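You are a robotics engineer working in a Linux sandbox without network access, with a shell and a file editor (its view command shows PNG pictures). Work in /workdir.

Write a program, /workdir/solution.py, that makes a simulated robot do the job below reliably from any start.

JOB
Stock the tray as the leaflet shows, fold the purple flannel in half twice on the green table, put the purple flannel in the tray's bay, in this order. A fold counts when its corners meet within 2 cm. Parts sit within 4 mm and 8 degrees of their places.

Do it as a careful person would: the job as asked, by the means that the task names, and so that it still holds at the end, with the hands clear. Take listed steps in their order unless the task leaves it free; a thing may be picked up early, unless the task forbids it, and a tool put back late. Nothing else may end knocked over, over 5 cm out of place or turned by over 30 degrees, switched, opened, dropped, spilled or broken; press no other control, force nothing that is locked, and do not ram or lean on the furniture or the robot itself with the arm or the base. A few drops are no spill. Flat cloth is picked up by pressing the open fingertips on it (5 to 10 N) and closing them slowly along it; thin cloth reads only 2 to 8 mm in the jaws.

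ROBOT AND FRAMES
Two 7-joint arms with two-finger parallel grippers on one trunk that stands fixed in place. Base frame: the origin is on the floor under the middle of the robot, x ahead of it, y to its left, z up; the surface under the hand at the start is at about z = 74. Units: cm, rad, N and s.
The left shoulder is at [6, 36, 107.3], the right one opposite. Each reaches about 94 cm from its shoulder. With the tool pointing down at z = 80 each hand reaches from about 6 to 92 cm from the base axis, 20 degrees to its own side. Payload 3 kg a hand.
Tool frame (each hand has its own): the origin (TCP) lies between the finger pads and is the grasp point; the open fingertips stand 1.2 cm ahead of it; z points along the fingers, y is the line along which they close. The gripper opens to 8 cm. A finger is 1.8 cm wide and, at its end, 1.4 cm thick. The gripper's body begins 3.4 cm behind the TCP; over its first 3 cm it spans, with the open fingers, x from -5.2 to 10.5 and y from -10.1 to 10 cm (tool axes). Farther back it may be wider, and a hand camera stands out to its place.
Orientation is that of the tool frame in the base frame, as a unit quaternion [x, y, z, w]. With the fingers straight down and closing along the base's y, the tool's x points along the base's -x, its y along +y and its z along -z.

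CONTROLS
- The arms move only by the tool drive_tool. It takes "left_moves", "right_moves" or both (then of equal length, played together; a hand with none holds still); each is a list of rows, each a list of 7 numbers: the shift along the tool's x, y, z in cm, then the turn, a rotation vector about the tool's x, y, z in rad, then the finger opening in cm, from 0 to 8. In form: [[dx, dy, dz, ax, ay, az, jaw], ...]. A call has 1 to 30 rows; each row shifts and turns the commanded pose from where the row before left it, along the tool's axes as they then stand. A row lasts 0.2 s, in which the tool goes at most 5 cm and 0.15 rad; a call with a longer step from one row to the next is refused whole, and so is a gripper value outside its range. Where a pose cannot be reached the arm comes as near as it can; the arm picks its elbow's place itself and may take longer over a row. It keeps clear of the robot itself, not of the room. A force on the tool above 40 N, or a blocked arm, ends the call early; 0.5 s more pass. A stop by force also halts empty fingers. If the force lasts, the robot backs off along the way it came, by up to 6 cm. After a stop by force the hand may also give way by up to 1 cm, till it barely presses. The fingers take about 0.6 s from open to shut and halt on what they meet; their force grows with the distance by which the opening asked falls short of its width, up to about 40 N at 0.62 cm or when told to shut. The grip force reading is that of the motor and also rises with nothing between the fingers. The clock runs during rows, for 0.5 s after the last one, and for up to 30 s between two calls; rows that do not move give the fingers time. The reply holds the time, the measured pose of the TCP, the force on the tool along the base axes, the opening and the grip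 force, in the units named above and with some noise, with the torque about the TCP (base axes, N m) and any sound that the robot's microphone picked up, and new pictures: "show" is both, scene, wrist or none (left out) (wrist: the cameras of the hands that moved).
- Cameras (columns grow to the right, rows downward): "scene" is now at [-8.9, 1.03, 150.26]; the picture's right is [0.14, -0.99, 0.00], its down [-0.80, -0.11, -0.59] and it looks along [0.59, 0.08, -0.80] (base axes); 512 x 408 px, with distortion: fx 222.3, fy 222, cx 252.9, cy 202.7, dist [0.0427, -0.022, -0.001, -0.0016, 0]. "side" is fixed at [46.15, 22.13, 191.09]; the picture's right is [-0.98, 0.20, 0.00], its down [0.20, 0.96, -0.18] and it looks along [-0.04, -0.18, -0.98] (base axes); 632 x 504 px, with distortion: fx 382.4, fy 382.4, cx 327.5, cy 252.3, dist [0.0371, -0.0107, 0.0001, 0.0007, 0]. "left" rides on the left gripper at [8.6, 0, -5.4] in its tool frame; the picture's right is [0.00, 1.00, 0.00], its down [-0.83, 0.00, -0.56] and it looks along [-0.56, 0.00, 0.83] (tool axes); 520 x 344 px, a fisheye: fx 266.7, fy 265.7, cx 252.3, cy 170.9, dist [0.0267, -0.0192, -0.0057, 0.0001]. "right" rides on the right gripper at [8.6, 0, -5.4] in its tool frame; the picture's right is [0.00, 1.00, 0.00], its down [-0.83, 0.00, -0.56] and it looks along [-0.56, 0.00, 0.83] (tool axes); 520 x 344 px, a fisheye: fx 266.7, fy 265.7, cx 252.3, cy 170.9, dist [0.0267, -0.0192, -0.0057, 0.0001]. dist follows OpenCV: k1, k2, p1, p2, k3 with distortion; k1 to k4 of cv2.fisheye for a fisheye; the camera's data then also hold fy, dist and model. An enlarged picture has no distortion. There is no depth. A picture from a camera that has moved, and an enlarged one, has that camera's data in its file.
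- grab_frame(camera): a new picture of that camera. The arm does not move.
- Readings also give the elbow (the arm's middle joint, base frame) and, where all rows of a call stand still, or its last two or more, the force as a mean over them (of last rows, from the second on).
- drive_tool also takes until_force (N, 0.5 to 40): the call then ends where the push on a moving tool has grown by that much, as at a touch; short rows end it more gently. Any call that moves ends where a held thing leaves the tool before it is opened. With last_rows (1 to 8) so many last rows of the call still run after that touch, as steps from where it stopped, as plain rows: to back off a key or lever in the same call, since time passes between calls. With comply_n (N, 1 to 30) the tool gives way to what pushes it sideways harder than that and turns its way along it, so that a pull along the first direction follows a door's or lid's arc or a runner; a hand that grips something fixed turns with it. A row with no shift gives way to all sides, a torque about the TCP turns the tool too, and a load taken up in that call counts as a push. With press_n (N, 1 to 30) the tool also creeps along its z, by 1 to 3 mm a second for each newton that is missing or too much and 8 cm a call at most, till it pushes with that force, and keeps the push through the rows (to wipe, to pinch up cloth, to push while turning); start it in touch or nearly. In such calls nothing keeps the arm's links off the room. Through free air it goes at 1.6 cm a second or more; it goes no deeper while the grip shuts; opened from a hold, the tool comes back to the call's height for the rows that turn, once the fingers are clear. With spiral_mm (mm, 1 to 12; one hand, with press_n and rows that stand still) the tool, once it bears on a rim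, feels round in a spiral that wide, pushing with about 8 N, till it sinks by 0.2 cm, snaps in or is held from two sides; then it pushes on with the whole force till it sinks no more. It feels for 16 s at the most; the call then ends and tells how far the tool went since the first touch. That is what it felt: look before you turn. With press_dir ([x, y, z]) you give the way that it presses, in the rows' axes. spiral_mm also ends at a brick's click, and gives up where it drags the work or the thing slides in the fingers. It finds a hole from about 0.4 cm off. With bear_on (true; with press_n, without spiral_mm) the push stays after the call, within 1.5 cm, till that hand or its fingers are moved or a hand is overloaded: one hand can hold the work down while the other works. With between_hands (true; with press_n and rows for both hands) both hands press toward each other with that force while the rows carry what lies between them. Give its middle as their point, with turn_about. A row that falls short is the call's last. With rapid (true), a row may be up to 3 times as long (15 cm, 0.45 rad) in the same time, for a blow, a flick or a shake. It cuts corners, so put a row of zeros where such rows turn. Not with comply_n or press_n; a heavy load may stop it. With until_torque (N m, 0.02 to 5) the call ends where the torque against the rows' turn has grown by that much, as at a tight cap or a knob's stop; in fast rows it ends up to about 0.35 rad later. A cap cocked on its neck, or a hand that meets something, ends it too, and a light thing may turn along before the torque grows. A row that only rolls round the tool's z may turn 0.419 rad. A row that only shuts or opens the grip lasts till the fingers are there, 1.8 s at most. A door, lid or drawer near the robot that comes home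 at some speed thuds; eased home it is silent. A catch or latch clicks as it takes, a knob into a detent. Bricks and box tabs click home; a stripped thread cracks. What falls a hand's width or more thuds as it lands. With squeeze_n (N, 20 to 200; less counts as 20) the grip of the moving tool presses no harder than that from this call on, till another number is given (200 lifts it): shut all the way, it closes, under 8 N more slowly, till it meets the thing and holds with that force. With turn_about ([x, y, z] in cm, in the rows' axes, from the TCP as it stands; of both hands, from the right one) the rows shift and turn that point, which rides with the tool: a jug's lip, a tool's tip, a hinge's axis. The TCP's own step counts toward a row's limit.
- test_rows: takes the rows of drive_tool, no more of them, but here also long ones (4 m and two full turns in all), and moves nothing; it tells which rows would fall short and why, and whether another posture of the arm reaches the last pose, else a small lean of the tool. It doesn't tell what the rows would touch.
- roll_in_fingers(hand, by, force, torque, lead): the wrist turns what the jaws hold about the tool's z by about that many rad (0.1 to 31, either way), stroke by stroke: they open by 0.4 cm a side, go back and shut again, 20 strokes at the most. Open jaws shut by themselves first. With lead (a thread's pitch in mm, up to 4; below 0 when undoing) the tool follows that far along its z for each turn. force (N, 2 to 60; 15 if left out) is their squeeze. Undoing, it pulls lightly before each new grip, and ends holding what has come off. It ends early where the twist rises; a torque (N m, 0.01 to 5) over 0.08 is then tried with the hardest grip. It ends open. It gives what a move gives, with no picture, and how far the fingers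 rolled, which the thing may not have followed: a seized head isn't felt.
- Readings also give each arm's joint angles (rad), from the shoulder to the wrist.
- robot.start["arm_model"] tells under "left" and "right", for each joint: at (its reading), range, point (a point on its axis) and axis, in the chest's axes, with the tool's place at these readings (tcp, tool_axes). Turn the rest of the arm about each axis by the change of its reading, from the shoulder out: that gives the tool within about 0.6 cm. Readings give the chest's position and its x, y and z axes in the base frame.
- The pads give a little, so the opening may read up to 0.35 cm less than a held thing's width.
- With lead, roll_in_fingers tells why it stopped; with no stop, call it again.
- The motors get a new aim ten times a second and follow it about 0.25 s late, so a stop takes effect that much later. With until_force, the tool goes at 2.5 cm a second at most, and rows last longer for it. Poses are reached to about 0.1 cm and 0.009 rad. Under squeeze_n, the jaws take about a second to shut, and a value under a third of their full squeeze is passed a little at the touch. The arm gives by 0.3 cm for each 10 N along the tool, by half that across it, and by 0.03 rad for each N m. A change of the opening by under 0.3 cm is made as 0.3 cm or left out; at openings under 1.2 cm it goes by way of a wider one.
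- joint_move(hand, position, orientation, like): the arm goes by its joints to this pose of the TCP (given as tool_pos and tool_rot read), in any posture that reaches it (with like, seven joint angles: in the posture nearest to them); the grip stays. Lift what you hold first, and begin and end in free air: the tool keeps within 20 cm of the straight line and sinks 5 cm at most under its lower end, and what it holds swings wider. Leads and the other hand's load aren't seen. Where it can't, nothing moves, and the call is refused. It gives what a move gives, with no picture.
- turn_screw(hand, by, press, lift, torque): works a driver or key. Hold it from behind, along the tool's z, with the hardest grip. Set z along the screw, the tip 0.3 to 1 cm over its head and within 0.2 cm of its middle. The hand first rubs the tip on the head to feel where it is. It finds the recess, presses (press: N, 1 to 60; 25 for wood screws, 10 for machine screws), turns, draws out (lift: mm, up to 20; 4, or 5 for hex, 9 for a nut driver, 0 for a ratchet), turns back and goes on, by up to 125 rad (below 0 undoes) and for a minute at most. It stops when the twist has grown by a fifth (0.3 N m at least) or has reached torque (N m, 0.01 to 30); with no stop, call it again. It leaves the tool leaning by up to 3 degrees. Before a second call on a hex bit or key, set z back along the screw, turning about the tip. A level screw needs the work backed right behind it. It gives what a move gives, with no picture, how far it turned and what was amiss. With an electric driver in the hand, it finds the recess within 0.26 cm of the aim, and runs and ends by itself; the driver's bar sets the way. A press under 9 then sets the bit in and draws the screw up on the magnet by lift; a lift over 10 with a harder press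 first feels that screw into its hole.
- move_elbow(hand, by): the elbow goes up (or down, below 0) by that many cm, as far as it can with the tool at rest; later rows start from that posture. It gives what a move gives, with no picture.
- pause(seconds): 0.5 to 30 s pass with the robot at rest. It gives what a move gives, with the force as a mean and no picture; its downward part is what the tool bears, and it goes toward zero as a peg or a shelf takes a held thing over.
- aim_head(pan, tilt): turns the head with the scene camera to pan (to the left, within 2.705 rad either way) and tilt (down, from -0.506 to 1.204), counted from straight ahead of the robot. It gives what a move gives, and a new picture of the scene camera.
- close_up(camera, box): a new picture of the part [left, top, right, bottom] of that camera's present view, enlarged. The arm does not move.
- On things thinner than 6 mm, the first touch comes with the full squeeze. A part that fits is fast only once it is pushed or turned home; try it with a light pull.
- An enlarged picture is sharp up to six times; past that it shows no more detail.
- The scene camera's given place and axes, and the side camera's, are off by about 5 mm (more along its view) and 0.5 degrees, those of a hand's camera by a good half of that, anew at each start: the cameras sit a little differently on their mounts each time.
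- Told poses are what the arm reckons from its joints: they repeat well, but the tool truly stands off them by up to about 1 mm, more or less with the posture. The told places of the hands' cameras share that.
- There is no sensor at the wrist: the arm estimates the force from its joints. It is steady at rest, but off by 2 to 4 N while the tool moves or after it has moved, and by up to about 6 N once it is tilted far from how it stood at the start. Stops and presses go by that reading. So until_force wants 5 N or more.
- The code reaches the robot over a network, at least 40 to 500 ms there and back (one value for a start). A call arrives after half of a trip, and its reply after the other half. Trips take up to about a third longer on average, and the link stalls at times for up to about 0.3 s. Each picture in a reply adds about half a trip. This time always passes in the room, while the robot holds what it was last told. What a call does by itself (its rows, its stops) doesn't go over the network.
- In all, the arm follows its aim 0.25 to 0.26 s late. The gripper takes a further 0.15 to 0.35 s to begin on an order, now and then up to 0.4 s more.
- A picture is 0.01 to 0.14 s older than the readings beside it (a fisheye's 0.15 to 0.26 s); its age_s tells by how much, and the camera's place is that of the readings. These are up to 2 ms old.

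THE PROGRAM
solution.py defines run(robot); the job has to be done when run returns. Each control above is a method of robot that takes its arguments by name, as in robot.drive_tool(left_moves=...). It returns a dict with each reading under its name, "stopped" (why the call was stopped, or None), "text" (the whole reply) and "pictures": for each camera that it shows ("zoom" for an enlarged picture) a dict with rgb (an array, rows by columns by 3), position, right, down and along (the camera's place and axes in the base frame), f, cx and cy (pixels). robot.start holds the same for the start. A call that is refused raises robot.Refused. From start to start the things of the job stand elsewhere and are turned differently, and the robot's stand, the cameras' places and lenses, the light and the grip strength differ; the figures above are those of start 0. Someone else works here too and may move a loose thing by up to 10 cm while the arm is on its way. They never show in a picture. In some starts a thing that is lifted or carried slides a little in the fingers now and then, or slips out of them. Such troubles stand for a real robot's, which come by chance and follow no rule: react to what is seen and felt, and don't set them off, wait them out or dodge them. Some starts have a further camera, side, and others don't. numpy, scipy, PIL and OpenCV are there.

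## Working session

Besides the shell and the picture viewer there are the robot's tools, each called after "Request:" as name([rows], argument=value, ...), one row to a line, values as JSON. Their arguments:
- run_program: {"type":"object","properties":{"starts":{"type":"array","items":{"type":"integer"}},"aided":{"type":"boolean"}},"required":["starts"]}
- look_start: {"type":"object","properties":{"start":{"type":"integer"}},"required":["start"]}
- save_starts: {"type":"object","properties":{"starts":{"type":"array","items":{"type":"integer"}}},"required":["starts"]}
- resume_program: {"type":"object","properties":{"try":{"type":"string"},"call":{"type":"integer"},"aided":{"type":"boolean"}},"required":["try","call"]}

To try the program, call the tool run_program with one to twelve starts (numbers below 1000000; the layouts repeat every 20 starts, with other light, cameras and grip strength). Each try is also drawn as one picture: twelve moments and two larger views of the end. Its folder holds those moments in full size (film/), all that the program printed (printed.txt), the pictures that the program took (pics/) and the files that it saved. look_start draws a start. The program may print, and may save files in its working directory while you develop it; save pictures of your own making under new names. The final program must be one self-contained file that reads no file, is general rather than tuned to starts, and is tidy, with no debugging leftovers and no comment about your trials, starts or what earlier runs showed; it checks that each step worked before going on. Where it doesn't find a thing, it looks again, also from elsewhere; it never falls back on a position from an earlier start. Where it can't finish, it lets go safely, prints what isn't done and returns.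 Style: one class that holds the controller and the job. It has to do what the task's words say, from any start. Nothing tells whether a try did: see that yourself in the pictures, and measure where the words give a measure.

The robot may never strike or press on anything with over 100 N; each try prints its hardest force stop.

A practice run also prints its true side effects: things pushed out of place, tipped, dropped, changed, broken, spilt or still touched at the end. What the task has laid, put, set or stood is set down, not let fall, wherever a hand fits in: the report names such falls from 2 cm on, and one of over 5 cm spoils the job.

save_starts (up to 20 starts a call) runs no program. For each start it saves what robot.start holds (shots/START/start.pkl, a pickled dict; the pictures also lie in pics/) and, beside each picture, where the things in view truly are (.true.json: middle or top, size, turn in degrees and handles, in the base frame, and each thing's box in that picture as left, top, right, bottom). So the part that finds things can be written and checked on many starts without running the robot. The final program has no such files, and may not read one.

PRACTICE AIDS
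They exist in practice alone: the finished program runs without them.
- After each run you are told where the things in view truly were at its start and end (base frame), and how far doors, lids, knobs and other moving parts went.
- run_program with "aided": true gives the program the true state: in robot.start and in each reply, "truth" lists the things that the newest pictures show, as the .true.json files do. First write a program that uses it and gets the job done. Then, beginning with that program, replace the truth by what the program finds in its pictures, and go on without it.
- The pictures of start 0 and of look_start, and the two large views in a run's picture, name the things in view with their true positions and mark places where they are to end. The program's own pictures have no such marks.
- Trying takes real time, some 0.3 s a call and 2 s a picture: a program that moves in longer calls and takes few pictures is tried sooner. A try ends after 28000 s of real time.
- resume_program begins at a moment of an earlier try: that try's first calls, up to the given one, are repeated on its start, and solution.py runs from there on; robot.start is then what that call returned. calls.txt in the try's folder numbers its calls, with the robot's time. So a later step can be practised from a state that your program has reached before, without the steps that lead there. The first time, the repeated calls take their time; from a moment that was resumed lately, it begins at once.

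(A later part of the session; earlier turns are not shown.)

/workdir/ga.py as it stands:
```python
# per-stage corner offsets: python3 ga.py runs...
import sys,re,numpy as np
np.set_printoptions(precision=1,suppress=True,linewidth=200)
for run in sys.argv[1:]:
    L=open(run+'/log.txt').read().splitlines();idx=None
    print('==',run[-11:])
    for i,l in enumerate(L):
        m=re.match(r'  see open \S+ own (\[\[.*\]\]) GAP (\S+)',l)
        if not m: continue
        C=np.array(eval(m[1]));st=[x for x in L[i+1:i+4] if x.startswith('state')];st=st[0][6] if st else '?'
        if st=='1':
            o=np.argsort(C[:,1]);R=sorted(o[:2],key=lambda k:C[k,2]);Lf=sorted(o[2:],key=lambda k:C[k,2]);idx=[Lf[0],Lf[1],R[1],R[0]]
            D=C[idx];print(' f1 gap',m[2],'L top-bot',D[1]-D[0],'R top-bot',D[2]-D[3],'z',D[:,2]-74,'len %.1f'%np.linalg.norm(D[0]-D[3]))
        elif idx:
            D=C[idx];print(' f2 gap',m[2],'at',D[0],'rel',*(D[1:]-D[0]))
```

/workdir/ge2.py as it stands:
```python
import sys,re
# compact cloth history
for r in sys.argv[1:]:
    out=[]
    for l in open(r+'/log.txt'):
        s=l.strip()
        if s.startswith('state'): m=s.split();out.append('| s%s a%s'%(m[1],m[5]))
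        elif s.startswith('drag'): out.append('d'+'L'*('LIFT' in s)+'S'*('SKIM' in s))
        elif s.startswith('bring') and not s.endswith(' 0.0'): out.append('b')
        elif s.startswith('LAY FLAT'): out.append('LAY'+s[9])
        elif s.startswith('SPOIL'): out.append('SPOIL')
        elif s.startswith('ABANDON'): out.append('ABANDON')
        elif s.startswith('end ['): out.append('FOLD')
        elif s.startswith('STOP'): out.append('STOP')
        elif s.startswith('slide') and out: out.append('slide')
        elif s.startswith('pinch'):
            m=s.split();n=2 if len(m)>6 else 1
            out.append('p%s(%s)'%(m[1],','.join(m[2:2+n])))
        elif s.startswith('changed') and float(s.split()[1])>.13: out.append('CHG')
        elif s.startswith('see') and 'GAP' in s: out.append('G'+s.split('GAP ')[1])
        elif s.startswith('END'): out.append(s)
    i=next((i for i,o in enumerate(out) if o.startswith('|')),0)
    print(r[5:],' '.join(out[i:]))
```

Request:
run_program(starts=[142,143,144,145,146,147,148,149,150,151,152,153], aided=true)

```text
start 142: the program ran to its end; ended at 851 s after 440 calls; force stops 0; side effects: none; picture: runs/042_start142/film.png
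truly, at the start (base frame, cm): little green bottle middle [58.2, 55.4, 78.0], turned -56.0 degrees; little pink bottle middle [39.1, 16.6, 78.0], turned -89.0 degrees; little black bottle middle [43.3, 51.1, 78.0], turned 84.0 degrees; little yellow bottle middle [43.6, 24.1, 78.0], turned 106.0 degrees; blue tumbler middle [39.4, 37.2, 78.0], turned -2.0 degrees; soap dish middle [40.3, 6.8, 75.0], turned 65.0 degrees; guest soap middle [47.7, -7.1, 75.2], turned -67.0 degrees; purple flannel middle [63.6, -27.2, 75.5], its own corners [[61.7, -21.7, 74.3], [51.4, -34.0, 74.4], [57.7, -36.2, 74.3], [76.8, -26.6, 74.3]], 39% lying open; green table top [73.4, 0.0, 74.0], turned -90.0 degrees; tray's bay top [60.4, 19.8, 74.6], turned -90.0 degrees; welcome tray middle [60.4, 27.0, 75.4], turned -90.0 degrees
truly, at the end (base frame, cm): little green bottle middle [68.5, 42.2, 78.6], turned -90.0 degrees; little pink bottle middle [63.2, 42.1, 78.6], turned -91.0 degrees; little black bottle middle [57.8, 42.2, 78.6], turned -88.0 degrees; little yellow bottle middle [52.4, 42.2, 78.6], turned -89.0 degrees; blue tumbler middle [65.7, 35.1, 78.6], turned 26.0 degrees; soap dish middle [55.5, 35.2, 75.6], turned 90.0 degrees; guest soap middle [55.4, 35.1, 76.3], turned 92.0 degrees; purple flannel middle [60.3, 18.3, 75.9], its own corners [[67.3, 11.2, 75.0], [66.7, 11.4, 76.1], [67.0, 10.8, 75.4], [66.7, 13.4, 75.4]], 25% lying open; green table top [73.4, 0.0, 74.0], turned -90.0 degrees; tray's bay top [60.4, 19.8, 74.6], turned -90.0 degrees; welcome tray middle [60.4, 27.0, 75.4], turned -90.0 degrees; leaflet middle [88.6, 35.3, 87.3], turned -90.0 degrees
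EXC

start 143: the program ran to its end; ended at 858 s after 449 calls; force stops 0; side effects: none; picture: runs/042_start143/film.png
truly, at the start (base frame, cm): little green bottle middle [50.6, 54.3, 78.0], turned 170.0 degrees; little pink bottle middle [38.9, 34.5, 78.0], turned 73.0 degrees; little black bottle middle [32.6, 32.2, 78.0], turned -124.0 degrees; little yellow bottle middle [34.8, 43.4, 78.0], turned -115.0 degrees; blue tumbler middle [38.2, 22.4, 78.0], turned -110.0 degrees; soap dish middle [37.1, 14.3, 75.0], turned -78.0 degrees; guest soap middle [46.4, 0.0, 75.2], turned 138.0 degrees; purple flannel middle [56.1, -26.9, 76.0], its own corners [[52.6, -22.4, 74.3], [49.3, -35.6, 75.9], [54.9, -35.1, 77.4], [68.5, -22.1, 74.3]], 34% lying open; green table top [68.4, 5.0, 74.0], turned -90.0 degrees; tray's bay top [55.4, 24.8, 74.6], turned -90.0 degrees; welcome tray middle [55.4, 32.0, 75.4], turned -90.0 degrees; leaflet middle [87.0, 37.6, 87.3], turned -86.0 degrees
truly, at the end (base frame, cm): little green bottle middle [63.6, 47.3, 78.6], turned -90.0 degrees; little pink bottle middle [58.2, 47.2, 78.6], turned -89.0 degrees; little black bottle middle [52.8, 47.1, 78.6], turned -89.0 degrees; little yellow bottle middle [34.8, 43.4, 78.0], turned -115.0 degrees; blue tumbler middle [60.6, 40.2, 78.6], turned -79.0 degrees; soap dish middle [50.5, 40.3, 75.6], turned -90.0 degrees; guest soap middle [50.5, 40.3, 76.3], turned -89.0 degrees; purple flannel middle [55.8, -3.2, 75.2], its own corners [[63.0, -10.0, 76.1], [62.2, -11.0, 76.0], [61.7, -10.4, 74.8], [62.4, -10.2, 74.3]], 27% lying open; green table top [68.4, 5.0, 74.0], turned -90.0 degrees; tray's bay top [55.4, 24.8, 74.6], turned -90.0 degrees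; welcome tray middle [55.4, 32.0, 75.4], turned -90.0 degrees; leaflet middle [87.0, 37.6, 87.3], turned -86.0 degrees
EXC

start 144: the program ran to its end; ended at 850 s after 481 calls; force stops 0; side effects: none; picture: runs/042_start144/film.png
truly, at the start (base frame, cm): little green bottle middle [39.4, 11.0, 78.0], turned 143.0 degrees; little pink bottle middle [38.2, 37.4, 78.0], turned -60.0 degrees; little black bottle middle [40.8, 17.6, 78.0], turned 5.0 degrees; little yellow bottle middle [38.1, 50.6, 78.0], turned -32.0 degrees; blue tumbler middle [49.1, -3.2, 78.0], turned 36.0 degrees; soap dish middle [35.1, 25.9, 75.0], turned 10.0 degrees; guest soap middle [41.1, 1.7, 75.2], turned -179.0 degrees; purple flannel middle [51.1, -22.9, 75.6], its own corners [[46.7, -19.5, 74.3], [44.3, -35.5, 74.4], [50.0, -32.8, 74.9], [62.5, -14.3, 74.3]], 38% lying open; green table top [68.4, 5.0, 74.0], turned -90.0 degrees; tray's bay top [55.4, 24.9, 74.6], turned -90.0 degrees; welcome tray middle [55.4, 32.0, 75.4], turned -90.0 degrees; leaflet middle [88.8, 22.7, 87.3], turned -73.0 degrees
truly, at the end (base frame, cm): little green bottle middle [63.6, 47.2, 78.6], turned -90.0 degrees; little pink bottle middle [58.1, 47.1, 78.6], turned -93.0 degrees; little black bottle middle [52.8, 47.2, 78.6], turned -90.0 degrees; little yellow bottle middle [47.2, 47.3, 78.6], turned -90.0 degrees; blue tumbler middle [60.6, 40.2, 78.6], turned 95.0 degrees; soap dish middle [50.5, 40.2, 75.6], turned -90.0 degrees; guest soap middle [50.4, 40.2, 76.3], turned -87.0 degrees; purple flannel middle [54.8, 22.6, 76.1], its own corners [[55.4, 17.4, 75.3], [59.3, 15.8, 74.9], [60.2, 15.8, 74.9], [57.6, 17.7, 75.0]], 24% lying open; green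 table top [68.4, 5.0, 74.0], turned -90.0 degrees; tray's bay top [55.4, 24.8, 74.6], turned -90.0 degrees; welcome tray middle [55.4, 32.0, 75.4], turned -90.0 degrees; leaflet middle [88.8, 22.7, 87.3], turned -73.0 degrees
EXC

start 145: the program ran to its end; ended at 851 s after 420 calls; force stops 0; side effects: none; picture: runs/042_start145/film.png
truly, at the start (base frame, cm): little green bottle middle [40.3, 41.5, 78.0], turned 28.0 degrees; little pink bottle middle [32.2, 32.5, 78.0], turned -89.0 degrees; little black bottle middle [35.1, 41.7, 78.0], turned -120.0 degrees; little yellow bottle middle [30.7, 25.0, 78.0], turned 122.0 degrees; blue tumbler middle [36.3, 16.6, 78.0], turned -85.0 degrees; soap dish middle [38.8, 29.1, 75.0], turned -165.0 degrees; guest soap middle [36.8, 3.5, 75.2], turned 164.0 degrees; purple flannel middle [47.6, -34.4, 75.7], its own corners [[44.0, -30.0, 74.3], [37.0, -44.0, 74.4], [46.4, -41.7, 75.0], [59.8, -29.4, 74.3]], 39% lying open; green table top [68.4, -5.0, 74.0], turned -90.0 degrees; tray's bay top [55.4, 14.8, 74.6], turned -90.0 degrees; welcome tray middle [55.4, 22.0, 75.4], turned -90.0 degrees; leaflet middle [87.7, 11.8, 87.3], turned -106.0 degrees
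truly, at the end (base frame, cm): little green bottle middle [63.6, 37.2, 78.6], turned -90.0 degrees; little pink bottle middle [58.2, 37.1, 78.6], turned -92.0 degrees; little black bottle middle [52.8, 37.2, 78.6], turned -89.0 degrees; little yellow bottle middle [47.4, 37.2, 78.6], turned -88.0 degrees; blue tumbler middle [60.6, 30.2, 78.6], turned -47.0 degrees; soap dish middle [50.5, 30.3, 75.6], turned 90.0 degrees; guest soap middle [50.5, 30.0, 76.3], turned -87.0 degrees; purple flannel middle [56.7, 12.2, 75.8], its own corners [[65.2, 5.9, 76.0], [64.5, 6.0, 77.6], [63.5, 7.5, 74.9], [64.4, 5.7, 74.9]], 27% lying open; green table top [68.4, -5.0, 74.0], turned -90.0 degrees; tray's bay top [55.4, 14.8, 74.6], turned -90.0 degrees; welcome tray middle [55.4, 22.0, 75.4], turned -90.0 degrees; leaflet middle [87.7, 11.8, 87.3], turned -106.0 degrees
EXC

start 146: the program ran to its end; ended at 854 s after 458 calls; force stops 0; side effects: none; picture: runs/042_start146/film.png
truly, at the start (base frame, cm): little green bottle middle [43.8, 15.7, 78.0], turned 133.0 degrees; little pink bottle middle [43.4, 50.2, 78.0], turned -17.0 degrees; little black bottle middle [45.4, 57.9, 78.0], turned 121.0 degrees; little yellow bottle middle [42.5, 38.5, 78.0], turned -16.0 degrees; blue tumbler middle [39.0, 27.2, 78.0], turned -111.0 degrees; soap dish middle [52.8, 7.6, 75.0], turned -112.0 degrees; guest soap middle [41.6, 1.8, 75.2], turned -120.0 degrees; purple flannel middle [54.8, -29.4, 75.6], its own corners [[49.4, -26.8, 74.3], [51.0, -42.8, 74.4], [57.0, -39.6, 74.3], [64.0, -19.9, 74.3]], 39% lying open; green table top [73.4, 5.0, 74.0], turned -90.0 degrees; tray's bay top [60.4, 24.9, 74.6], turned -90.0 degrees; welcome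 tray middle [60.4, 32.0, 75.4], turned -90.0 degrees; leaflet middle [94.2, 21.9, 87.3], turned -107.0 degrees
truly, at the end (base frame, cm): little green bottle middle [68.6, 47.2, 78.6], turned -90.0 degrees; little pink bottle middle [63.2, 47.1, 78.6], turned -93.0 degrees; little black bottle middle [57.6, 47.1, 78.6], turned -89.0 degrees; little yellow bottle middle [52.4, 47.2, 78.6], turned -89.0 degrees; blue tumbler middle [65.6, 40.2, 78.6], turned -142.0 degrees; soap dish middle [55.4, 40.3, 75.6], turned -90.0 degrees; guest soap middle [55.5, 40.3, 76.3], turned -89.0 degrees; purple flannel middle [60.6, 23.4, 76.0], its own corners [[68.6, 17.3, 75.7], [67.2, 16.7, 76.5], [67.7, 16.1, 75.2], [69.1, 21.3, 75.1]], 26% lying open; green table top [73.4, 5.0, 74.0], turned -90.0 degrees; tray's bay top [60.4, 24.8, 74.6], turned -90.0 degrees; welcome tray middle [60.4, 32.0, 75.4], turned -90.0 degrees; leaflet middle [94.2, 21.9, 87.3], turned -107.0 degrees
EXC

start 147: the program ran to its end; ended at 850 s after 418 calls; force stops 0; side effects: none; picture: runs/042_start147/film.png
truly, at the start (base frame, cm): little green bottle middle [35.5, 39.3, 78.0], turned 28.0 degrees; little pink bottle middle [41.4, 25.4, 78.0], turned 18.0 degrees; little black bottle middle [40.9, 16.5, 78.0], turned -74.0 degrees; little yellow bottle middle [42.7, 30.8, 78.0], turned 151.0 degrees; blue tumbler middle [40.9, 8.7, 78.0], turned -91.0 degrees; soap dish middle [44.1, 39.2, 75.0], turned 12.0 degrees; guest soap middle [51.8, -0.3, 75.2], turned -179.0 degrees; purple flannel middle [57.9, -29.1, 75.8], its own corners [[55.1, -24.2, 74.3], [47.0, -37.5, 74.4], [53.2, -37.9, 77.8], [71.0, -26.7, 74.3]], 37% lying open; green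 table top [73.4, 0.0, 74.0], turned -90.0 degrees; tray's bay top [60.4, 19.8, 74.6], turned -90.0 degrees; welcome tray middle [60.4, 27.0, 75.4], turned -90.0 degrees; leaflet middle [96.8, 25.1, 87.3], turned -103.0 degrees
truly, at the end (base frame, cm): little green bottle middle [68.6, 42.2, 78.6], turned -90.0 degrees; little pink bottle middle [63.2, 42.1, 78.6], turned -93.0 degrees; little black bottle middle [57.7, 42.2, 78.6], turned -89.0 degrees; little yellow bottle middle [52.4, 42.2, 78.6], turned -88.0 degrees; blue tumbler middle [65.6, 35.2, 78.6], turned -61.0 degrees; soap dish middle [55.5, 35.1, 75.6], turned 90.0 degrees; guest soap middle [55.5, 35.1, 76.3], turned -88.0 degrees; purple flannel middle [60.0, 20.2, 75.9], its own corners [[66.3, 13.2, 76.8], [65.6, 13.2, 75.8], [66.6, 11.9, 74.9], [66.8, 14.5, 77.5]], 26% lying open; green table top [73.4, 0.0, 74.0], turned -90.0 degrees; tray's bay top [60.4, 19.8, 74.6], turned -90.0 degrees; welcome tray middle [60.4, 27.0, 75.4], turned -90.0 degrees; leaflet middle [96.8, 25.1, 87.3], turned -103.0 degrees
EXC

start 148: the program ran to its end; ended at 857 s after 369 calls; force stops 0; side effects: none; picture: runs/042_start148/film.png
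truly, at the start (base frame, cm): little green bottle middle [46.2, 22.8, 78.0], turned -93.0 degrees; little pink bottle middle [41.4, 25.8, 78.0], turned -86.0 degrees; little black bottle middle [46.0, 35.7, 78.0], turned 0.0 degrees; little yellow bottle middle [43.6, 0.6, 78.0], turned -10.0 degrees; blue tumbler middle [41.8, 10.5, 78.0], turned -17.0 degrees; soap dish middle [45.1, -9.2, 75.0], turned -90.0 degrees; guest soap middle [50.9, -24.7, 75.2], turned -153.0 degrees; purple flannel middle [53.4, -37.8, 75.6], its own corners [[51.1, -32.6, 74.3], [41.1, -44.6, 74.4], [47.4, -44.0, 74.9], [66.2, -37.4, 74.4]], 37% lying open; green table top [73.4, -10.0, 74.0], turned -90.0 degrees; tray's bay top [60.4, 9.8, 74.6], turned -90.0 degrees; welcome tray middle [60.4, 17.0, 75.4], turned -90.0 degrees; leaflet middle [91.5, 24.9, 87.3], turned -85.0 degrees
truly, at the end (base frame, cm): little green bottle middle [46.2, 22.8, 78.0], turned -93.0 degrees; little pink bottle middle [41.4, 25.8, 78.0], turned -86.0 degrees; little black bottle middle [46.0, 35.7, 78.0], turned 0.0 degrees; little yellow bottle middle [52.4, 32.1, 78.6], turned -92.0 degrees; blue tumbler middle [41.8, 10.5, 78.0], turned -17.0 degrees; soap dish middle [45.1, -9.2, 75.0], turned -90.0 degrees; guest soap middle [50.9, -24.7, 75.2], turned -153.0 degrees; purple flannel middle [53.4, -37.8, 75.6], its own corners [[51.1, -32.6, 74.3], [41.1, -44.6, 74.4], [47.4, -44.0, 74.9], [66.2, -37.4, 74.4]], 37% lying open; green table top [73.4, -10.0, 74.0], turned -90.0 degrees; tray's bay top [60.4, 9.8, 74.6], turned -90.0 degrees
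EXC

start 149: the program ran to its end; ended at 852 s after 493 calls; force stops 0; side effects: none; picture: runs/042_start149/film.png
truly, at the start (base frame, cm): little green bottle middle [55.3, 47.6, 78.0], turned 177.0 degrees; little pink bottle middle [49.8, 19.7, 78.0], turned -100.0 degrees; little black bottle middle [45.7, 12.4, 78.0], turned -35.0 degrees; little yellow bottle middle [42.7, 39.4, 78.0], turned -11.0 degrees; blue tumbler middle [45.2, 30.8, 78.0], turned 169.0 degrees; soap dish middle [46.4, 1.0, 75.0], turned 106.0 degrees; guest soap middle [48.4, -9.3, 75.2], turned 105.0 degrees; purple flannel middle [62.0, -33.9, 75.8], its own corners [[58.8, -29.4, 74.3], [51.1, -43.1, 74.4], [58.0, -41.6, 77.9], [75.5, -30.3, 74.3]], 38% lying open; green table top [78.4, -5.0, 74.0], turned -90.0 degrees; tray's bay top [65.4, 14.8, 74.6], turned -90.0 degrees; welcome tray middle [65.4, 22.0, 75.4], turned -90.0 degrees; leaflet middle [92.3, 20.4, 87.3], turned -86.0 degrees
truly, at the end (base frame, cm): little green bottle middle [73.6, 37.2, 78.6], turned -88.0 degrees; little pink bottle middle [68.2, 37.1, 78.6], turned -93.0 degrees; little black bottle middle [62.7, 37.1, 78.6], turned -92.0 degrees; little yellow bottle middle [57.4, 37.1, 78.6], turned -92.0 degrees; blue tumbler middle [70.7, 30.2, 78.6], turned 135.0 degrees; soap dish middle [60.5, 30.2, 75.6], turned 90.0 degrees; guest soap middle [60.5, 30.2, 76.3], turned 91.0 degrees; purple flannel middle [65.1, 13.7, 76.1], its own corners [[71.9, 5.7, 74.9], [72.4, 6.2, 77.0], [71.3, 6.8, 75.8], [68.2, 13.1, 75.5]], 25% lying open; green table top [78.4, -5.0, 74.0], turned -90.0 degrees; tray's bay top [65.4, 14.8, 74.6], turned -90.0 degrees; welcome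 tray middle [65.4, 22.0, 75.4], turned -90.0 degrees; leaflet middle [92.3, 20.4, 87.3], turned -86.0 degrees
EXC

start 150: the program ran to its end; ended at 853 s after 423 calls; force stops 0; side effects: none; picture: runs/042_start150/film.png
truly, at the start (base frame, cm): little green bottle middle [49.0, 60.7, 78.0], turned 80.0 degrees; little pink bottle middle [46.5, 55.5, 78.0], turned 176.0 degrees; little black bottle middle [42.5, 32.6, 78.0], turned -27.0 degrees; little yellow bottle middle [45.8, 42.8, 78.0], turned 30.0 degrees; blue tumbler middle [41.7, 23.0, 78.0], turned 93.0 degrees; soap dish middle [40.0, 11.6, 75.0], turned -92.0 degrees; guest soap middle [52.8, -13.4, 75.2], turned 47.0 degrees; purple flannel middle [62.4, -35.1, 75.8], its own corners [[58.3, -30.5, 74.3], [53.1, -46.2, 74.4], [62.0, -42.3, 75.1], [74.0, -28.7, 74.3]], 39% lying open; green table top [73.4, 0.0, 74.0], turned -90.0 degrees; tray's bay top [60.4, 19.8, 74.6], turned -90.0 degrees; welcome tray middle [60.4, 27.0, 75.4], turned -90.0 degrees; leaflet middle [91.5, 41.0, 87.3], turned -74.0 degrees
truly, at the end (base frame, cm): little green bottle middle [61.6, -0.8, 75.4], turned -125.0 degrees; little pink bottle middle [63.2, 42.2, 78.6], turned -88.0 degrees; little black bottle middle [57.8, 42.1, 78.6], turned -90.0 degrees; little yellow bottle middle [52.4, 42.1, 78.6], turned -91.0 degrees; blue tumbler middle [65.7, 35.2, 78.6], turned 122.0 degrees; soap dish middle [55.6, 35.3, 75.6], turned -90.0 degrees; guest soap middle [55.6, 35.1, 76.3], turned 91.0 degrees; purple flannel middle [55.6, -11.7, 74.5], its own corners [[70.3, -25.8, 74.5], [41.3, -26.3, 74.3], [41.3, 3.3, 74.9], [68.8, 2.5, 75.2]], 98% lying open; green table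 top [73.4, 0.0, 74.0], turned -90.0 degrees; tray's bay top [60.4, 19.8, 74.6], turned -90.0 degrees; welcome tray middle [60.4, 27.0, 75.4], turned -90.0 degrees; leaflet middle [91.5, 41.0, 87.3], turned -74.0 degrees
EXC

start 151: the program ran to its end; ended at 854 s after 383 calls; force stops 0; side effects: none; picture: runs/042_start151/film.png
truly, at the start (base frame, cm): little green bottle middle [44.9, 22.7, 78.0], turned 7.0 degrees; little pink bottle middle [49.2, 13.4, 78.0], turned -25.0 degrees; little black bottle middle [60.4, 38.5, 78.0], turned 171.0 degrees; little yellow bottle middle [46.2, 42.9, 78.0], turned -2.0 degrees; blue tumbler middle [48.2, 2.9, 78.0], turned -83.0 degrees; soap dish middle [50.8, -16.4, 75.0], turned -113.0 degrees; guest soap middle [62.7, -13.5, 75.2], turned -11.0 degrees; purple flannel middle [62.2, -43.1, 75.7], its own corners [[59.9, -38.1, 74.3], [50.5, -51.3, 74.4], [57.7, -52.2, 74.8], [75.0, -40.9, 74.3]], 38% lying open; green table top [78.4, -10.0, 74.0], turned -90.0 degrees; tray's bay top [65.4, 9.8, 74.6], turned -90.0 degrees; welcome tray middle [65.4, 17.0, 75.4], turned -90.0 degrees; leaflet middle [95.6, 12.0, 87.3], turned -91.0 degrees
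truly, at the end (base frame, cm): little green bottle middle [73.6, 32.1, 78.6], turned -88.0 degrees; little pink bottle middle [68.2, 32.1, 78.6], turned -92.0 degrees; little black bottle middle [62.8, 32.2, 78.6], turned -92.0 degrees; little yellow bottle middle [57.4, 32.1, 78.6], turned -92.0 degrees; blue tumbler middle [70.7, 25.1, 78.6], turned -54.0 degrees; soap dish middle [60.5, 25.2, 75.6], turned -90.0 degrees; guest soap middle [60.6, 25.2, 76.3], turned 90.0 degrees; purple flannel middle [65.2, 8.9, 76.0], its own corners [[72.0, 2.5, 75.4], [72.3, 2.3, 75.8], [72.3, 4.0, 77.0], [71.2, 0.3, 75.8]], 26% lying open; green table top [78.4, -10.0, 74.0], turned -90.0 degrees; tray's bay top [65.4, 9.8, 74.6], turned -90.0 degrees; welcome tray middle [65.4, 17.0, 75.4], turned -90.0 degrees; leaflet middle [95.6, 12.0, 87.3], turned -91.0 degrees
EXC

start 152: the program ran to its end; ended at 862 s after 425 calls; force stops 0; side effects: none; picture: runs/042_start152/film.png
truly, at the start (base frame, cm): little green bottle middle [41.5, 38.8, 78.0], turned 155.0 degrees; little pink bottle middle [41.8, 9.8, 78.0], turned -150.0 degrees; little black bottle middle [40.8, 0.4, 78.0], turned 94.0 degrees; little yellow bottle middle [52.8, 40.6, 78.0], turned 172.0 degrees; blue tumbler middle [43.2, 20.5, 78.0], turned -122.0 degrees; soap dish middle [39.8, -13.9, 75.0], turned -149.0 degrees; guest soap middle [49.6, -14.4, 75.2], turned 79.0 degrees; purple flannel middle [65.1, -36.4, 75.7], its own corners [[60.9, -32.4, 74.3], [57.9, -48.5, 74.4], [63.8, -46.1, 74.9], [75.4, -30.3, 74.4]], 37% lying open; green table top [73.4, -10.0, 74.0], turned -90.0 degrees; tray's bay top [60.4, 9.8, 74.6], turned -90.0 degrees; welcome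 tray middle [60.4, 17.0, 75.4], turned -90.0 degrees; leaflet middle [87.5, 9.4, 87.3], turned -88.0 degrees
truly, at the end (base frame, cm): little green bottle middle [68.6, 32.2, 78.6], turned -90.0 degrees; little pink bottle middle [63.2, 32.2, 78.6], turned -88.0 degrees; little black bottle middle [57.8, 32.2, 78.6], turned -88.0 degrees; little yellow bottle middle [52.4, 32.1, 78.6], turned -91.0 degrees; blue tumbler middle [65.6, 25.1, 78.6], turned -157.0 degrees; soap dish middle [55.4, 25.2, 75.6], turned -90.0 degrees; guest soap middle [55.4, 25.2, 76.3], turned 90.0 degrees; purple flannel middle [60.9, 8.1, 76.0], its own corners [[67.6, 1.5, 74.9], [67.6, 1.3, 76.7], [66.7, 0.3, 76.2], [66.6, 1.1, 75.4]], 26% lying open; green table top [73.4, -10.0, 74.0], turned -90.0 degrees; tray's bay top [60.4, 9.8, 74.6], turned -90.0 degrees; leaflet middle [87.5, 9.4, 87.3], turned -88.0 degrees; welcome tray middle [60.4, 17.0, 75.4], turned -90.0 degrees
EXC

start 153: the program ran to its end; ended at 854 s after 440 calls; force stops 0; side effects: none; picture: runs/042_start153/film.png
truly, at the start (base frame, cm): little green bottle middle [34.5, 20.2, 78.0], turned 48.0 degrees; little pink bottle middle [28.9, 37.5, 78.0], turned 54.0 degrees; little black bottle middle [33.5, 28.9, 78.0], turned 93.0 degrees; little yellow bottle middle [25.7, 12.7, 78.0], turned -107.0 degrees; blue tumbler middle [32.2, 12.6, 78.0], turned -75.0 degrees; soap dish middle [31.2, -0.2, 75.0], turned 92.0 degrees; guest soap middle [40.6, -8.3, 75.2], turned 162.0 degrees; purple flannel middle [49.8, -33.7, 75.6], its own corners [[46.5, -28.9, 74.3], [39.0, -42.8, 74.4], [45.6, -43.3, 74.6], [63.2, -29.9, 74.3]], 40% lying open; green table top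 [63.4, -5.0, 74.0], turned -90.0 degrees; tray's bay top [50.4, 14.8, 74.6], turned -90.0 degrees; leaflet middle [83.4, 26.3, 87.3], turned -95.0 degrees; welcome tray middle [50.4, 22.0, 75.4], turned -90.0 degrees
truly, at the end (base frame, cm): little green bottle middle [58.4, 37.1, 78.6], turned -86.0 degrees; little pink bottle middle [53.2, 37.3, 78.6], turned -87.0 degrees; little black bottle middle [47.8, 37.3, 78.6], turned -87.0 degrees; little yellow bottle middle [42.4, 37.3, 78.6], turned -88.0 degrees; blue tumbler middle [55.6, 30.1, 78.6], turned -104.0 degrees; soap dish middle [45.4, 30.1, 75.6], turned 90.0 degrees; guest soap middle [45.5, 30.2, 76.3], turned -89.0 degrees; purple flannel middle [50.7, -53.5, 74.3], its own corners [[45.5, -33.5, 75.3], [31.0, -58.8, 74.6], [56.0, -73.5, 74.3], [69.7, -48.0, 75.4]], 100% lying open; green table top [63.4, -5.0, 74.0], turned -90.0 degrees; tray's bay top [50.4, 14.8, 74.6], turned -90.0 degrees; welcome tray middle [50.4, 22.0, 75.4], turned -90.0 degrees; leaflet middle [83.4, 26.3, 87.3], turned -95.0 degrees
EXC
```

```bash
cd /workdir; python3 ge2.py runs/042_start* | cut -c1-330 | sed 's/p1(\([0-9.,]*\))/\1/g'; for r in runs/042_start*; do echo == $r; python3 ga.py $r | sed -n 2,3p | cut -c1-110; grep -E "@(shut|down|in )|STROKE|PERTURB|short|pinch 4" $r/log.txt | head -14 | cut -c1-130; done
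```

```text
042_start142 | s0 a341 0.44 d | s0 a583 b 0.41 d | s0 a615 0.44,0.63 LAYF | s0 a877 0.37,0.41 FOLD G1.51 | s1 a460 p2(0.78) FOLD G1.00 | s2 a241 G1.34 | s2 a245 p4(1.26) G2.67 | s2 a244 G1.02 | s2 a238 G1.73 | s2 a239 G0.89 | s2 a244 G1.84 | s2 a257 G0.91 | s2 a245 G2.00 | s2 a246 G1.04 | s2 a244 G2.06 | s2 a243 
042_start143 | s0 a294 0.6 d | s0 a622 0.62,0.64 LAYF | s0 a684 0.56,0.36 FOLD G1.33 | s1 a447 p2(0.8) FOLD G1.17 | s2 a239 G1.36 | s2 a245
042_start144 | s0 a329 0.6 d | s0 a560 0.62 d | s0 a850 0.62,0.55 FOLD G1.71 | s1 a455 p2(0.72) FOLD G1.36 | s2 a236 G2.14 | s2 a237 p4(1.0) G2.97 | s2 a239 G1.40 | s2 a232 G2.15 | s2 a240 G1.87 | s2 a246 G2.02 | s2 a239 G2.12 | s2 a247 G1.81 | s2 a239 G2.28 | s2 a242 G2.83 | s2 a243 G2.06 | s2 a239 G3.61 | s2 a253 G
042_start145 | s0 a341 0.59 d | s0 a717 b 0.56 d | s0 a861 0.5,0.51 LAYF | s0 a901 0.51,0.42 FOLD G1.39 | s1 a472 p2(0.86) FOLD G1.22 | s2 a232 G1.58 | s2 a231 p4(1.1) G2.06 | s2 a233 G1.00 | s2 a241 G2.01 | s2 a236 G1.00 | s2 a241 G2.39 | s2 a246 G1.80 | s2 a244 G2.33 | s2 a248
042_start146 | s0 a341 0.43 d | s0 a528 b 0.78 d | s0 a579 0.46 d | s0 a821 b 0.59 d | s0 a887 0.46,0.53 LAYF | s0 a895 0.5,0.54 FOLD G1.28 | s1 a467 p2(0.7) FOLD G1.28 | s2 a240 G1.43 | s2 a238 p4(1.25) G2.65 | s2 a232 G2.04 | s2 a231 G3.94 | s2 a237 G3.72 | s2 a233 G3.85 | s2 a232 G3.58 | s2 a234 G3.86 
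042_start147 | s0 a326 0.44 d | s0 a479 b 0.65 d | s0 a484 0.45,0.83 LAYF | s0 a788 0.44,0.7 LAYF | s0 a755 0.36 d | s0 a753 b 0.63 d | s0 a746 0.69,0.54 LAYF | s0 a818 0.59,0.41 LAYT | s0 a899 0.54,0.61 FOLD G1.10 | s1 a462 p2(1.15) FOLD G1.56 | s2 a237 G2.05 | s2 a239 p4(1.48) G2.19 | s2 a24
042_start148 
042_start149 | s0 a334 0.63 d | s0 a499 b 0.78 d | s0 a510 0.57,0.78 LAYF | s0 a882 0.38,0.67 FOLD G1.21 | s1 a461 p2(1.07) FOLD G1.51 | s2 a235 G1.71 | s2 a238 p4(1.18) G3.47 | s2 a236 G1.63 | s2 a238 G2.42 | s2 a234 G4.32 | s2 a230 G4.32 | s2 a235 G4.80 | s2 a235 G5.17 | s2 a241 G5.20 | s2 a241 G8.10 | s2 a232 
042_start150 | s0 a339 0.59 d | s0 a712 b 0.73 d | s0 a727 0.66 d | s0 a831 b 0.35 d | s0 a745 0.59,0.56 LAYF
042_start151 | s0 a339 0.51 d | s0 a496 b 0.7 d | s0 a511 0.62 d | s0 a722 b 0.41 d | s0 a715 0.43,0.89 LAYF | s0 a822 0.46 d | s0 a829 b 0.41 d | s0 a844 0.73,0.54 LAYF | s0 a855 0.46 d | s0 a832 b 0.57 d STOP | s0 a846 0.54 d | s0 a892 0.38,0.41 LAYF | s0 a908 0.46,0.49 FOLD 
042_start152 | s0 a317 0.61 d | s0 a542 b 0.76 d | s0 a564 0.68,0.68 LAYF | s0 a868 0.36,0.58 FOLD G0.90 | s1 a445 p2(1.01) FOLD G1.36 | s2 a227 G1.79 | s2 a233 p4(1.15) G2.41 | s2 a229 G1.89 | s2 a234 G1.36 | s2 a237 G1.81 | s2 a240 G1.10 | s2 a244 G1.53 | s2 a243 G1.10 | s2 a238 G1.08 | s2 a238 G2.14 | s2 a242 
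042_start153 | s0 a356 0.58 d | s0 a512 b 0.58 d | s0 a501 0.7,0.45 LAYF | s0 a891 0.29 d | s0 a884 b 0.58 d | s0 a884 0.61,0.35 LAYT | s0 a900 0.38 d | s0 a889 b
== runs/042_start142
 f1 gap 1.51 L top-bot [0.6 0.5 0.2] R top-bot [0.2 1.5 1.8] z [0.3 0.5 2.6 0.8] len 29.7
 f2 gap 1.00 at [39.4  3.2 74.3] rel [0.5 0.6 0.1] [-0.5  0.5  0.6] [-0.4  0.3  1.8]
    short 0.5
    pinch 4 1.26 4.6 z2.11
  @shut   G1.30 [6.4,-43.4,0.3] [[-0.6,-0.6,0.1],[0.6,-0.5,0.6],[0.5,0.1,1.7]]
  @down   G2.67 [7.0,-15.9,1.2] [[-0.5,1.4,0.2],[0.7,1.8,0.6],[0.6,2.6,1.3]]
  @in     G2.67 [7.0,-15.9,1.2] [[-0.5,1.4,0.2],[0.7,1.8,0.6],[0.6,2.6,1.4]]
STROKE h1.2 inset3.5 [-1.1, -2.9]
  @in     G1.02 [7.0,-16.0,0.9] [[-1.0,0.2,0.5],[-0.1,-0.2,1.0],[-0.3,0.1,1.6]]
PERTURB
STROKE h1.6 inset5.5 [0.0, 2.0]
  @in     G1.73 [7.0,-16.0,0.9] [[-0.9,0.9,0.5],[-0.1,1.1,0.9],[-0.3,1.7,1.7]]
STROKE h1.6 inset5.5 [0.3, -1.9]
  @in     G0.89 [7.0,-16.0,0.9] [[-0.7,0.0,0.5],[0.1,-0.4,1.0],[0.0,0.3,1.7]]
PERTURB
STROKE h1.2 inset3.5 [1.5, -2.0]
== runs/042_start143
 f1 gap 1.33 L top-bot [0.9 0.3 1.6] R top-bot [0.3 1.3 0.6] z [0.3 1.9 0.9 0.3] len 29.8
 f2 gap 1.17 at [36.5  8.  74.3] rel [0.7 0.4 0.5] [0.2 1.1 1.7] [-0.4  0.1  1.8]
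    short 0.2
== runs/042_start144
 f1 gap 1.71 L top-bot [0.8 0.8 0. ] R top-bot [0.6 1.6 1.3] z [1.1 1.1 2.  0.7] len 29.6
 f2 gap 1.36 at [36.5  9.9 74.6] rel [0.8 0.7 0.2] [0.2 0.2 0.5] [ 0.4 -0.6  1.5]
    short 0.0
    pinch 4 1.0 5.0 z2.14
  @shut   G2.12 [5.8,-44.4,0.5] [[-1.0,-0.5,0.3],[0.0,0.1,0.6],[0.5,1.0,1.5]]
  @down   G2.97 [6.2,-16.2,1.4] [[-1.1,0.2,0.2],[0.0,1.3,0.2],[0.9,2.4,1.0]]
  @in     G2.97 [6.2,-16.2,1.4] [[-1.1,0.2,0.2],[0.0,1.3,0.2],[0.9,2.4,1.0]]
STROKE h1.6 inset3.5 [-1.7, -3.1]
  @in     G1.40 [6.2,-16.3,1.3] [[-1.4,0.0,0.1],[-0.6,0.0,0.6],[-0.3,0.2,1.3]]
PERTURB
STROKE h1.2 inset3.5 [0.0, -3.0]
  @in     G2.15 [6.2,-16.4,1.4] [[-1.5,-0.9,-0.2],[-1.0,-1.9,2.2],[-0.6,-1.7,2.8]]
STROKE h1.6 inset5.5 [0.9, 2.1]
  @in     G1.87 [6.2,-16.4,1.3] [[-1.3,-0.8,0.2],[-0.2,-0.9,0.7],[0.5,-0.3,1.5]]
PERTURB
STROKE h1.6 inset3.5 [-1.5, -2.0]
== runs/042_start145
 f1 gap 1.39 L top-bot [0.6 0.6 0.1] R top-bot [-0.7  1.2  0.4] z [0.4 0.5 0.7 0.3] len 29.5
 f2 gap 1.22 at [37.3 -1.2 74.3] rel [0.6 0.6 0.1] [0.5 0.6 2. ] [1.2 0.2 2.7]
    short 0.4
    pinch 4 1.1 8.7 z2.19
  @shut   G1.66 [9.0,-41.6,0.3] [[-0.4,-0.9,0.2],[-0.4,-1.1,1.6],[-1.4,-0.9,2.6]]
  @down   G2.15 [7.8,-14.5,1.1] [[-0.2,0.8,0.5],[0.0,1.9,1.6],[-1.0,1.9,2.4]]
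  @in     G2.06 [7.8,-14.5,1.1] [[-0.2,0.8,0.5],[0.0,1.9,1.6],[-1.0,1.8,2.3]]
STROKE h1.6 inset5.5 [1.2, -2.4]
  @in     G1.00 [7.8,-14.5,0.9] [[0.4,-0.5,0.5],[0.8,-0.3,1.6],[-0.2,-0.3,2.9]]
PERTURB
STROKE h1.2 inset5.5 [0.0, 3.0]
  @in     G2.01 [7.8,-14.4,1.0] [[0.3,0.1,0.5],[0.7,0.9,1.6],[-0.2,2.0,2.3]]
STROKE h1.2 inset5.5 [0.6, -2.6]
  @in     G1.00 [7.9,-14.5,0.9] [[0.4,-0.4,0.5],[1.0,0.1,1.7],[0.3,0.2,2.9]]
PERTURB
STROKE h1.2 inset5.5 [1.5, -2.0]
== runs/042_start146
 f1 gap 1.28 L top-bot [-0.1  0.7  0.4] R top-bot [-0.8  1.   1. ] z [0.8 1.2 1.3 0.3] len 29.3
 f2 gap 1.28 at [39.5  7.5 74.3] rel [-0.2  0.6  0.5] [0.  0.8 1.5] [ 0.8 -0.2  2.4]
    short 0.0
    pinch 4 1.25 5.4 z2.09
  @shut   G1.39 [8.0,-42.8,0.3] [[0.2,-0.6,0.5],[-0.2,-1.0,1.4],[-1.1,-0.1,2.3]]
  @down   G2.65 [7.1,-15.7,1.3] [[0.5,1.9,-0.2],[0.3,1.5,0.9],[-0.5,2.6,1.9]]
  @in     G2.65 [7.1,-15.7,1.3] [[0.5,1.9,-0.2],[0.3,1.5,0.9],[-0.5,2.6,1.9]]
STROKE h1.6 inset5.5 [0.0, -3.1]
  @in     G2.04 [7.1,-15.8,1.3] [[0.4,2.0,-0.3],[0.2,-0.0,0.8],[-0.5,0.4,1.8]]
PERTURB
STROKE h1.2 inset3.5 [1.5, 2.0]
  @in     G3.94 [7.2,-15.7,1.4] [[1.8,3.5,-0.5],[1.5,1.7,0.3],[0.9,2.2,1.6]]
STROKE h1.2 inset3.5 [-1.7, -3.1]
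  @in     G3.72 [7.2,-15.8,1.1] [[1.4,2.9,-0.2],[0.6,-0.4,0.7],[-0.5,-0.3,1.5]]
STROKE h1.2 inset3.5 [0.8, 0.8]
  @in     G3.85 [7.3,-15.8,1.0] [[1.8,3.4,-0.1],[1.1,0.2,0.6],[0.1,0.3,1.7]]
== runs/042_start147
 f1 gap 1.10 L top-bot [1.1 0.  1.6] R top-bot [0.  1.  0.6] z [0.3 1.9 0.9 0.3] len 29.5
 f2 gap 1.56 at [38.5  1.2 74.3] rel [0.9 0.2 0.9] [-0.2 -0.2  1.9] [-0.1 -1.   2.6]
    short 1.5
    short -0.1
    pinch 4 1.48 5.5 z2.12
  @shut   G1.92 [5.4,-44.7,0.3] [[-0.9,0.0,0.9],[0.4,0.3,1.8],[0.6,1.2,2.6]]
  @down   G2.19 [6.2,-15.0,0.9] [[-1.0,-0.1,0.9],[0.2,0.1,1.8],[0.6,1.4,2.6]]
  @in     G2.19 [6.2,-15.0,0.9] [[-1.0,-0.1,0.9],[0.2,0.1,1.8],[0.6,1.4,2.6]]
STROKE h1.2 inset5.5 [-1.2, -1.8]
  @in     G1.58 [6.1,-15.1,0.9] [[-1.3,-0.6,0.8],[-0.9,-1.3,1.8],[-0.4,0.1,2.7]]
PERTURB
STROKE h1.6 inset5.5 [0.0, 2.0]
  @in     G1.61 [6.1,-15.1,0.9] [[-1.3,0.1,1.0],[-0.8,0.1,1.9],[-0.5,1.5,2.7]]
STROKE h1.6 inset5.5 [0.3, -1.6]
  @in     G1.48 [6.1,-15.1,0.9] [[-1.2,-0.6,0.9],[-0.4,-1.1,1.7],[0.1,0.1,2.7]]
PERTURB
== runs/042_start148
== runs/042_start149
 f1 gap 1.21 L top-bot [ 1.1 -0.5  1.6] R top-bot [-0.1  1.   0.7] z [0.3 1.9 1.  0.3] len 29.7
 f2 gap 1.51 at [44.5 -2.7 74.3] rel [ 0.9 -0.3  0.8] [-0.6 -0.5  1.5] [-0.1 -1.1  2.7]
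    short 0.4
    pinch 4 1.18 7.6 z2.14
  @shut   G1.58 [5.4,-45.1,0.3] [[-0.7,0.5,0.7],[0.8,0.5,1.5],[0.6,1.4,2.6]]
  @down   G3.49 [6.6,-16.5,0.9] [[-1.1,1.9,0.7],[0.5,2.2,1.4],[0.8,3.4,2.5]]
  @in     G3.47 [6.6,-16.5,0.9] [[-1.1,1.9,0.7],[0.5,2.1,1.4],[0.7,3.4,2.5]]
STROKE h1.6 inset5.5 [-0.8, -3.6]
  @in     G1.63 [6.6,-16.5,0.9] [[-1.6,0.3,0.6],[-0.3,-0.5,1.6],[-0.3,0.0,2.8]]
PERTURB
STROKE h1.2 inset3.5 [-1.5, 3.0]
  @in     G2.42 [6.5,-16.2,0.9] [[-1.9,1.5,0.5],[-0.5,0.7,1.1],[0.1,1.1,2.1]]
PERTURB
STROKE h1.2 inset3.5 [-1.5, 2.0]
  @in     G4.32 [6.4,-16.2,0.9] [[-2.9,3.2,0.4],[-1.4,1.7,0.6],[-0.4,1.4,1.3]]
STROKE h1.6 inset3.5 [1.2, -1.6]
== runs/042_start150
== runs/042_start151
 f1 gap 0.81 L top-bot [-0.2  0.   0.5] R top-bot [-0.1  0.8  1.9] z [0.9 1.4 2.3 0.4] len 29.3
 f2 gap 1.43 at [44.7 -7.5 74.3] rel [-0.3  0.1  0.5] [-0.4  0.3  1. ] [-0.1 -1.1  2.1]
    short 0.4
    pinch 4 1.13 5.1 z2.04
  @shut   G1.60 [5.4,-45.1,0.3] [[0.5,-0.0,0.5],[0.6,-0.2,1.0],[0.7,1.4,2.1]]
  @down   G3.76 [5.6,-16.7,1.8] [[0.8,2.1,-0.4],[1.1,1.9,0.0],[1.1,3.6,1.2]]
== runs/042_start152
 f1 gap 0.90 L top-bot [0.  0.3 0.5] R top-bot [0.  0.9 0.4] z [0.3 0.8 1.2 0.8] len 29.5
 f2 gap 1.36 at [39.4 -8.4 74.3] rel [-0.3  0.4  0.5] [-0.7  0.   1.6] [-0.7 -0.9  1.9]
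    short 1.0
    pinch 4 1.15 3.1 z2.03
  @shut   G1.79 [6.1,-44.3,0.3] [[0.2,-0.5,0.5],[0.7,-0.0,1.6],[1.0,1.1,1.8]]
  @down   G2.51 [7.0,-15.6,0.9] [[-0.2,0.9,0.5],[0.0,1.0,1.5],[0.2,2.5,1.7]]
  @in     G2.41 [7.0,-15.6,0.9] [[-0.2,0.9,0.5],[-0.1,0.9,1.5],[0.2,2.4,1.8]]
STROKE h1.6 inset3.5 [-0.8, -3.4]
  @in     G1.89 [7.0,-15.6,0.9] [[-0.9,-0.9,0.3],[-1.0,-1.6,1.3],[-0.9,-0.9,1.7]]
STROKE h1.6 inset5.5 [1.2, 1.6]
  @in     G1.36 [7.0,-15.6,0.9] [[-0.5,-0.4,0.4],[-0.3,-0.8,1.4],[0.1,0.5,1.8]]
PERTURB
STROKE h1.6 inset3.5 [0.0, -3.0]
  @in     G1.81 [7.0,-15.6,0.9] [[-0.6,-1.1,0.0],[-0.3,-1.6,1.8],[-0.2,-1.8,2.4]]
STROKE h1.6 inset5.5 [0.6, 2.4]
  @in     G1.10 [7.1,-15.6,0.9] [[-0.5,-0.4,0.4],[-0.1,-1.1,1.3],[0.3,-0.2,2.1]]
== runs/042_start153
    short 1.6
```

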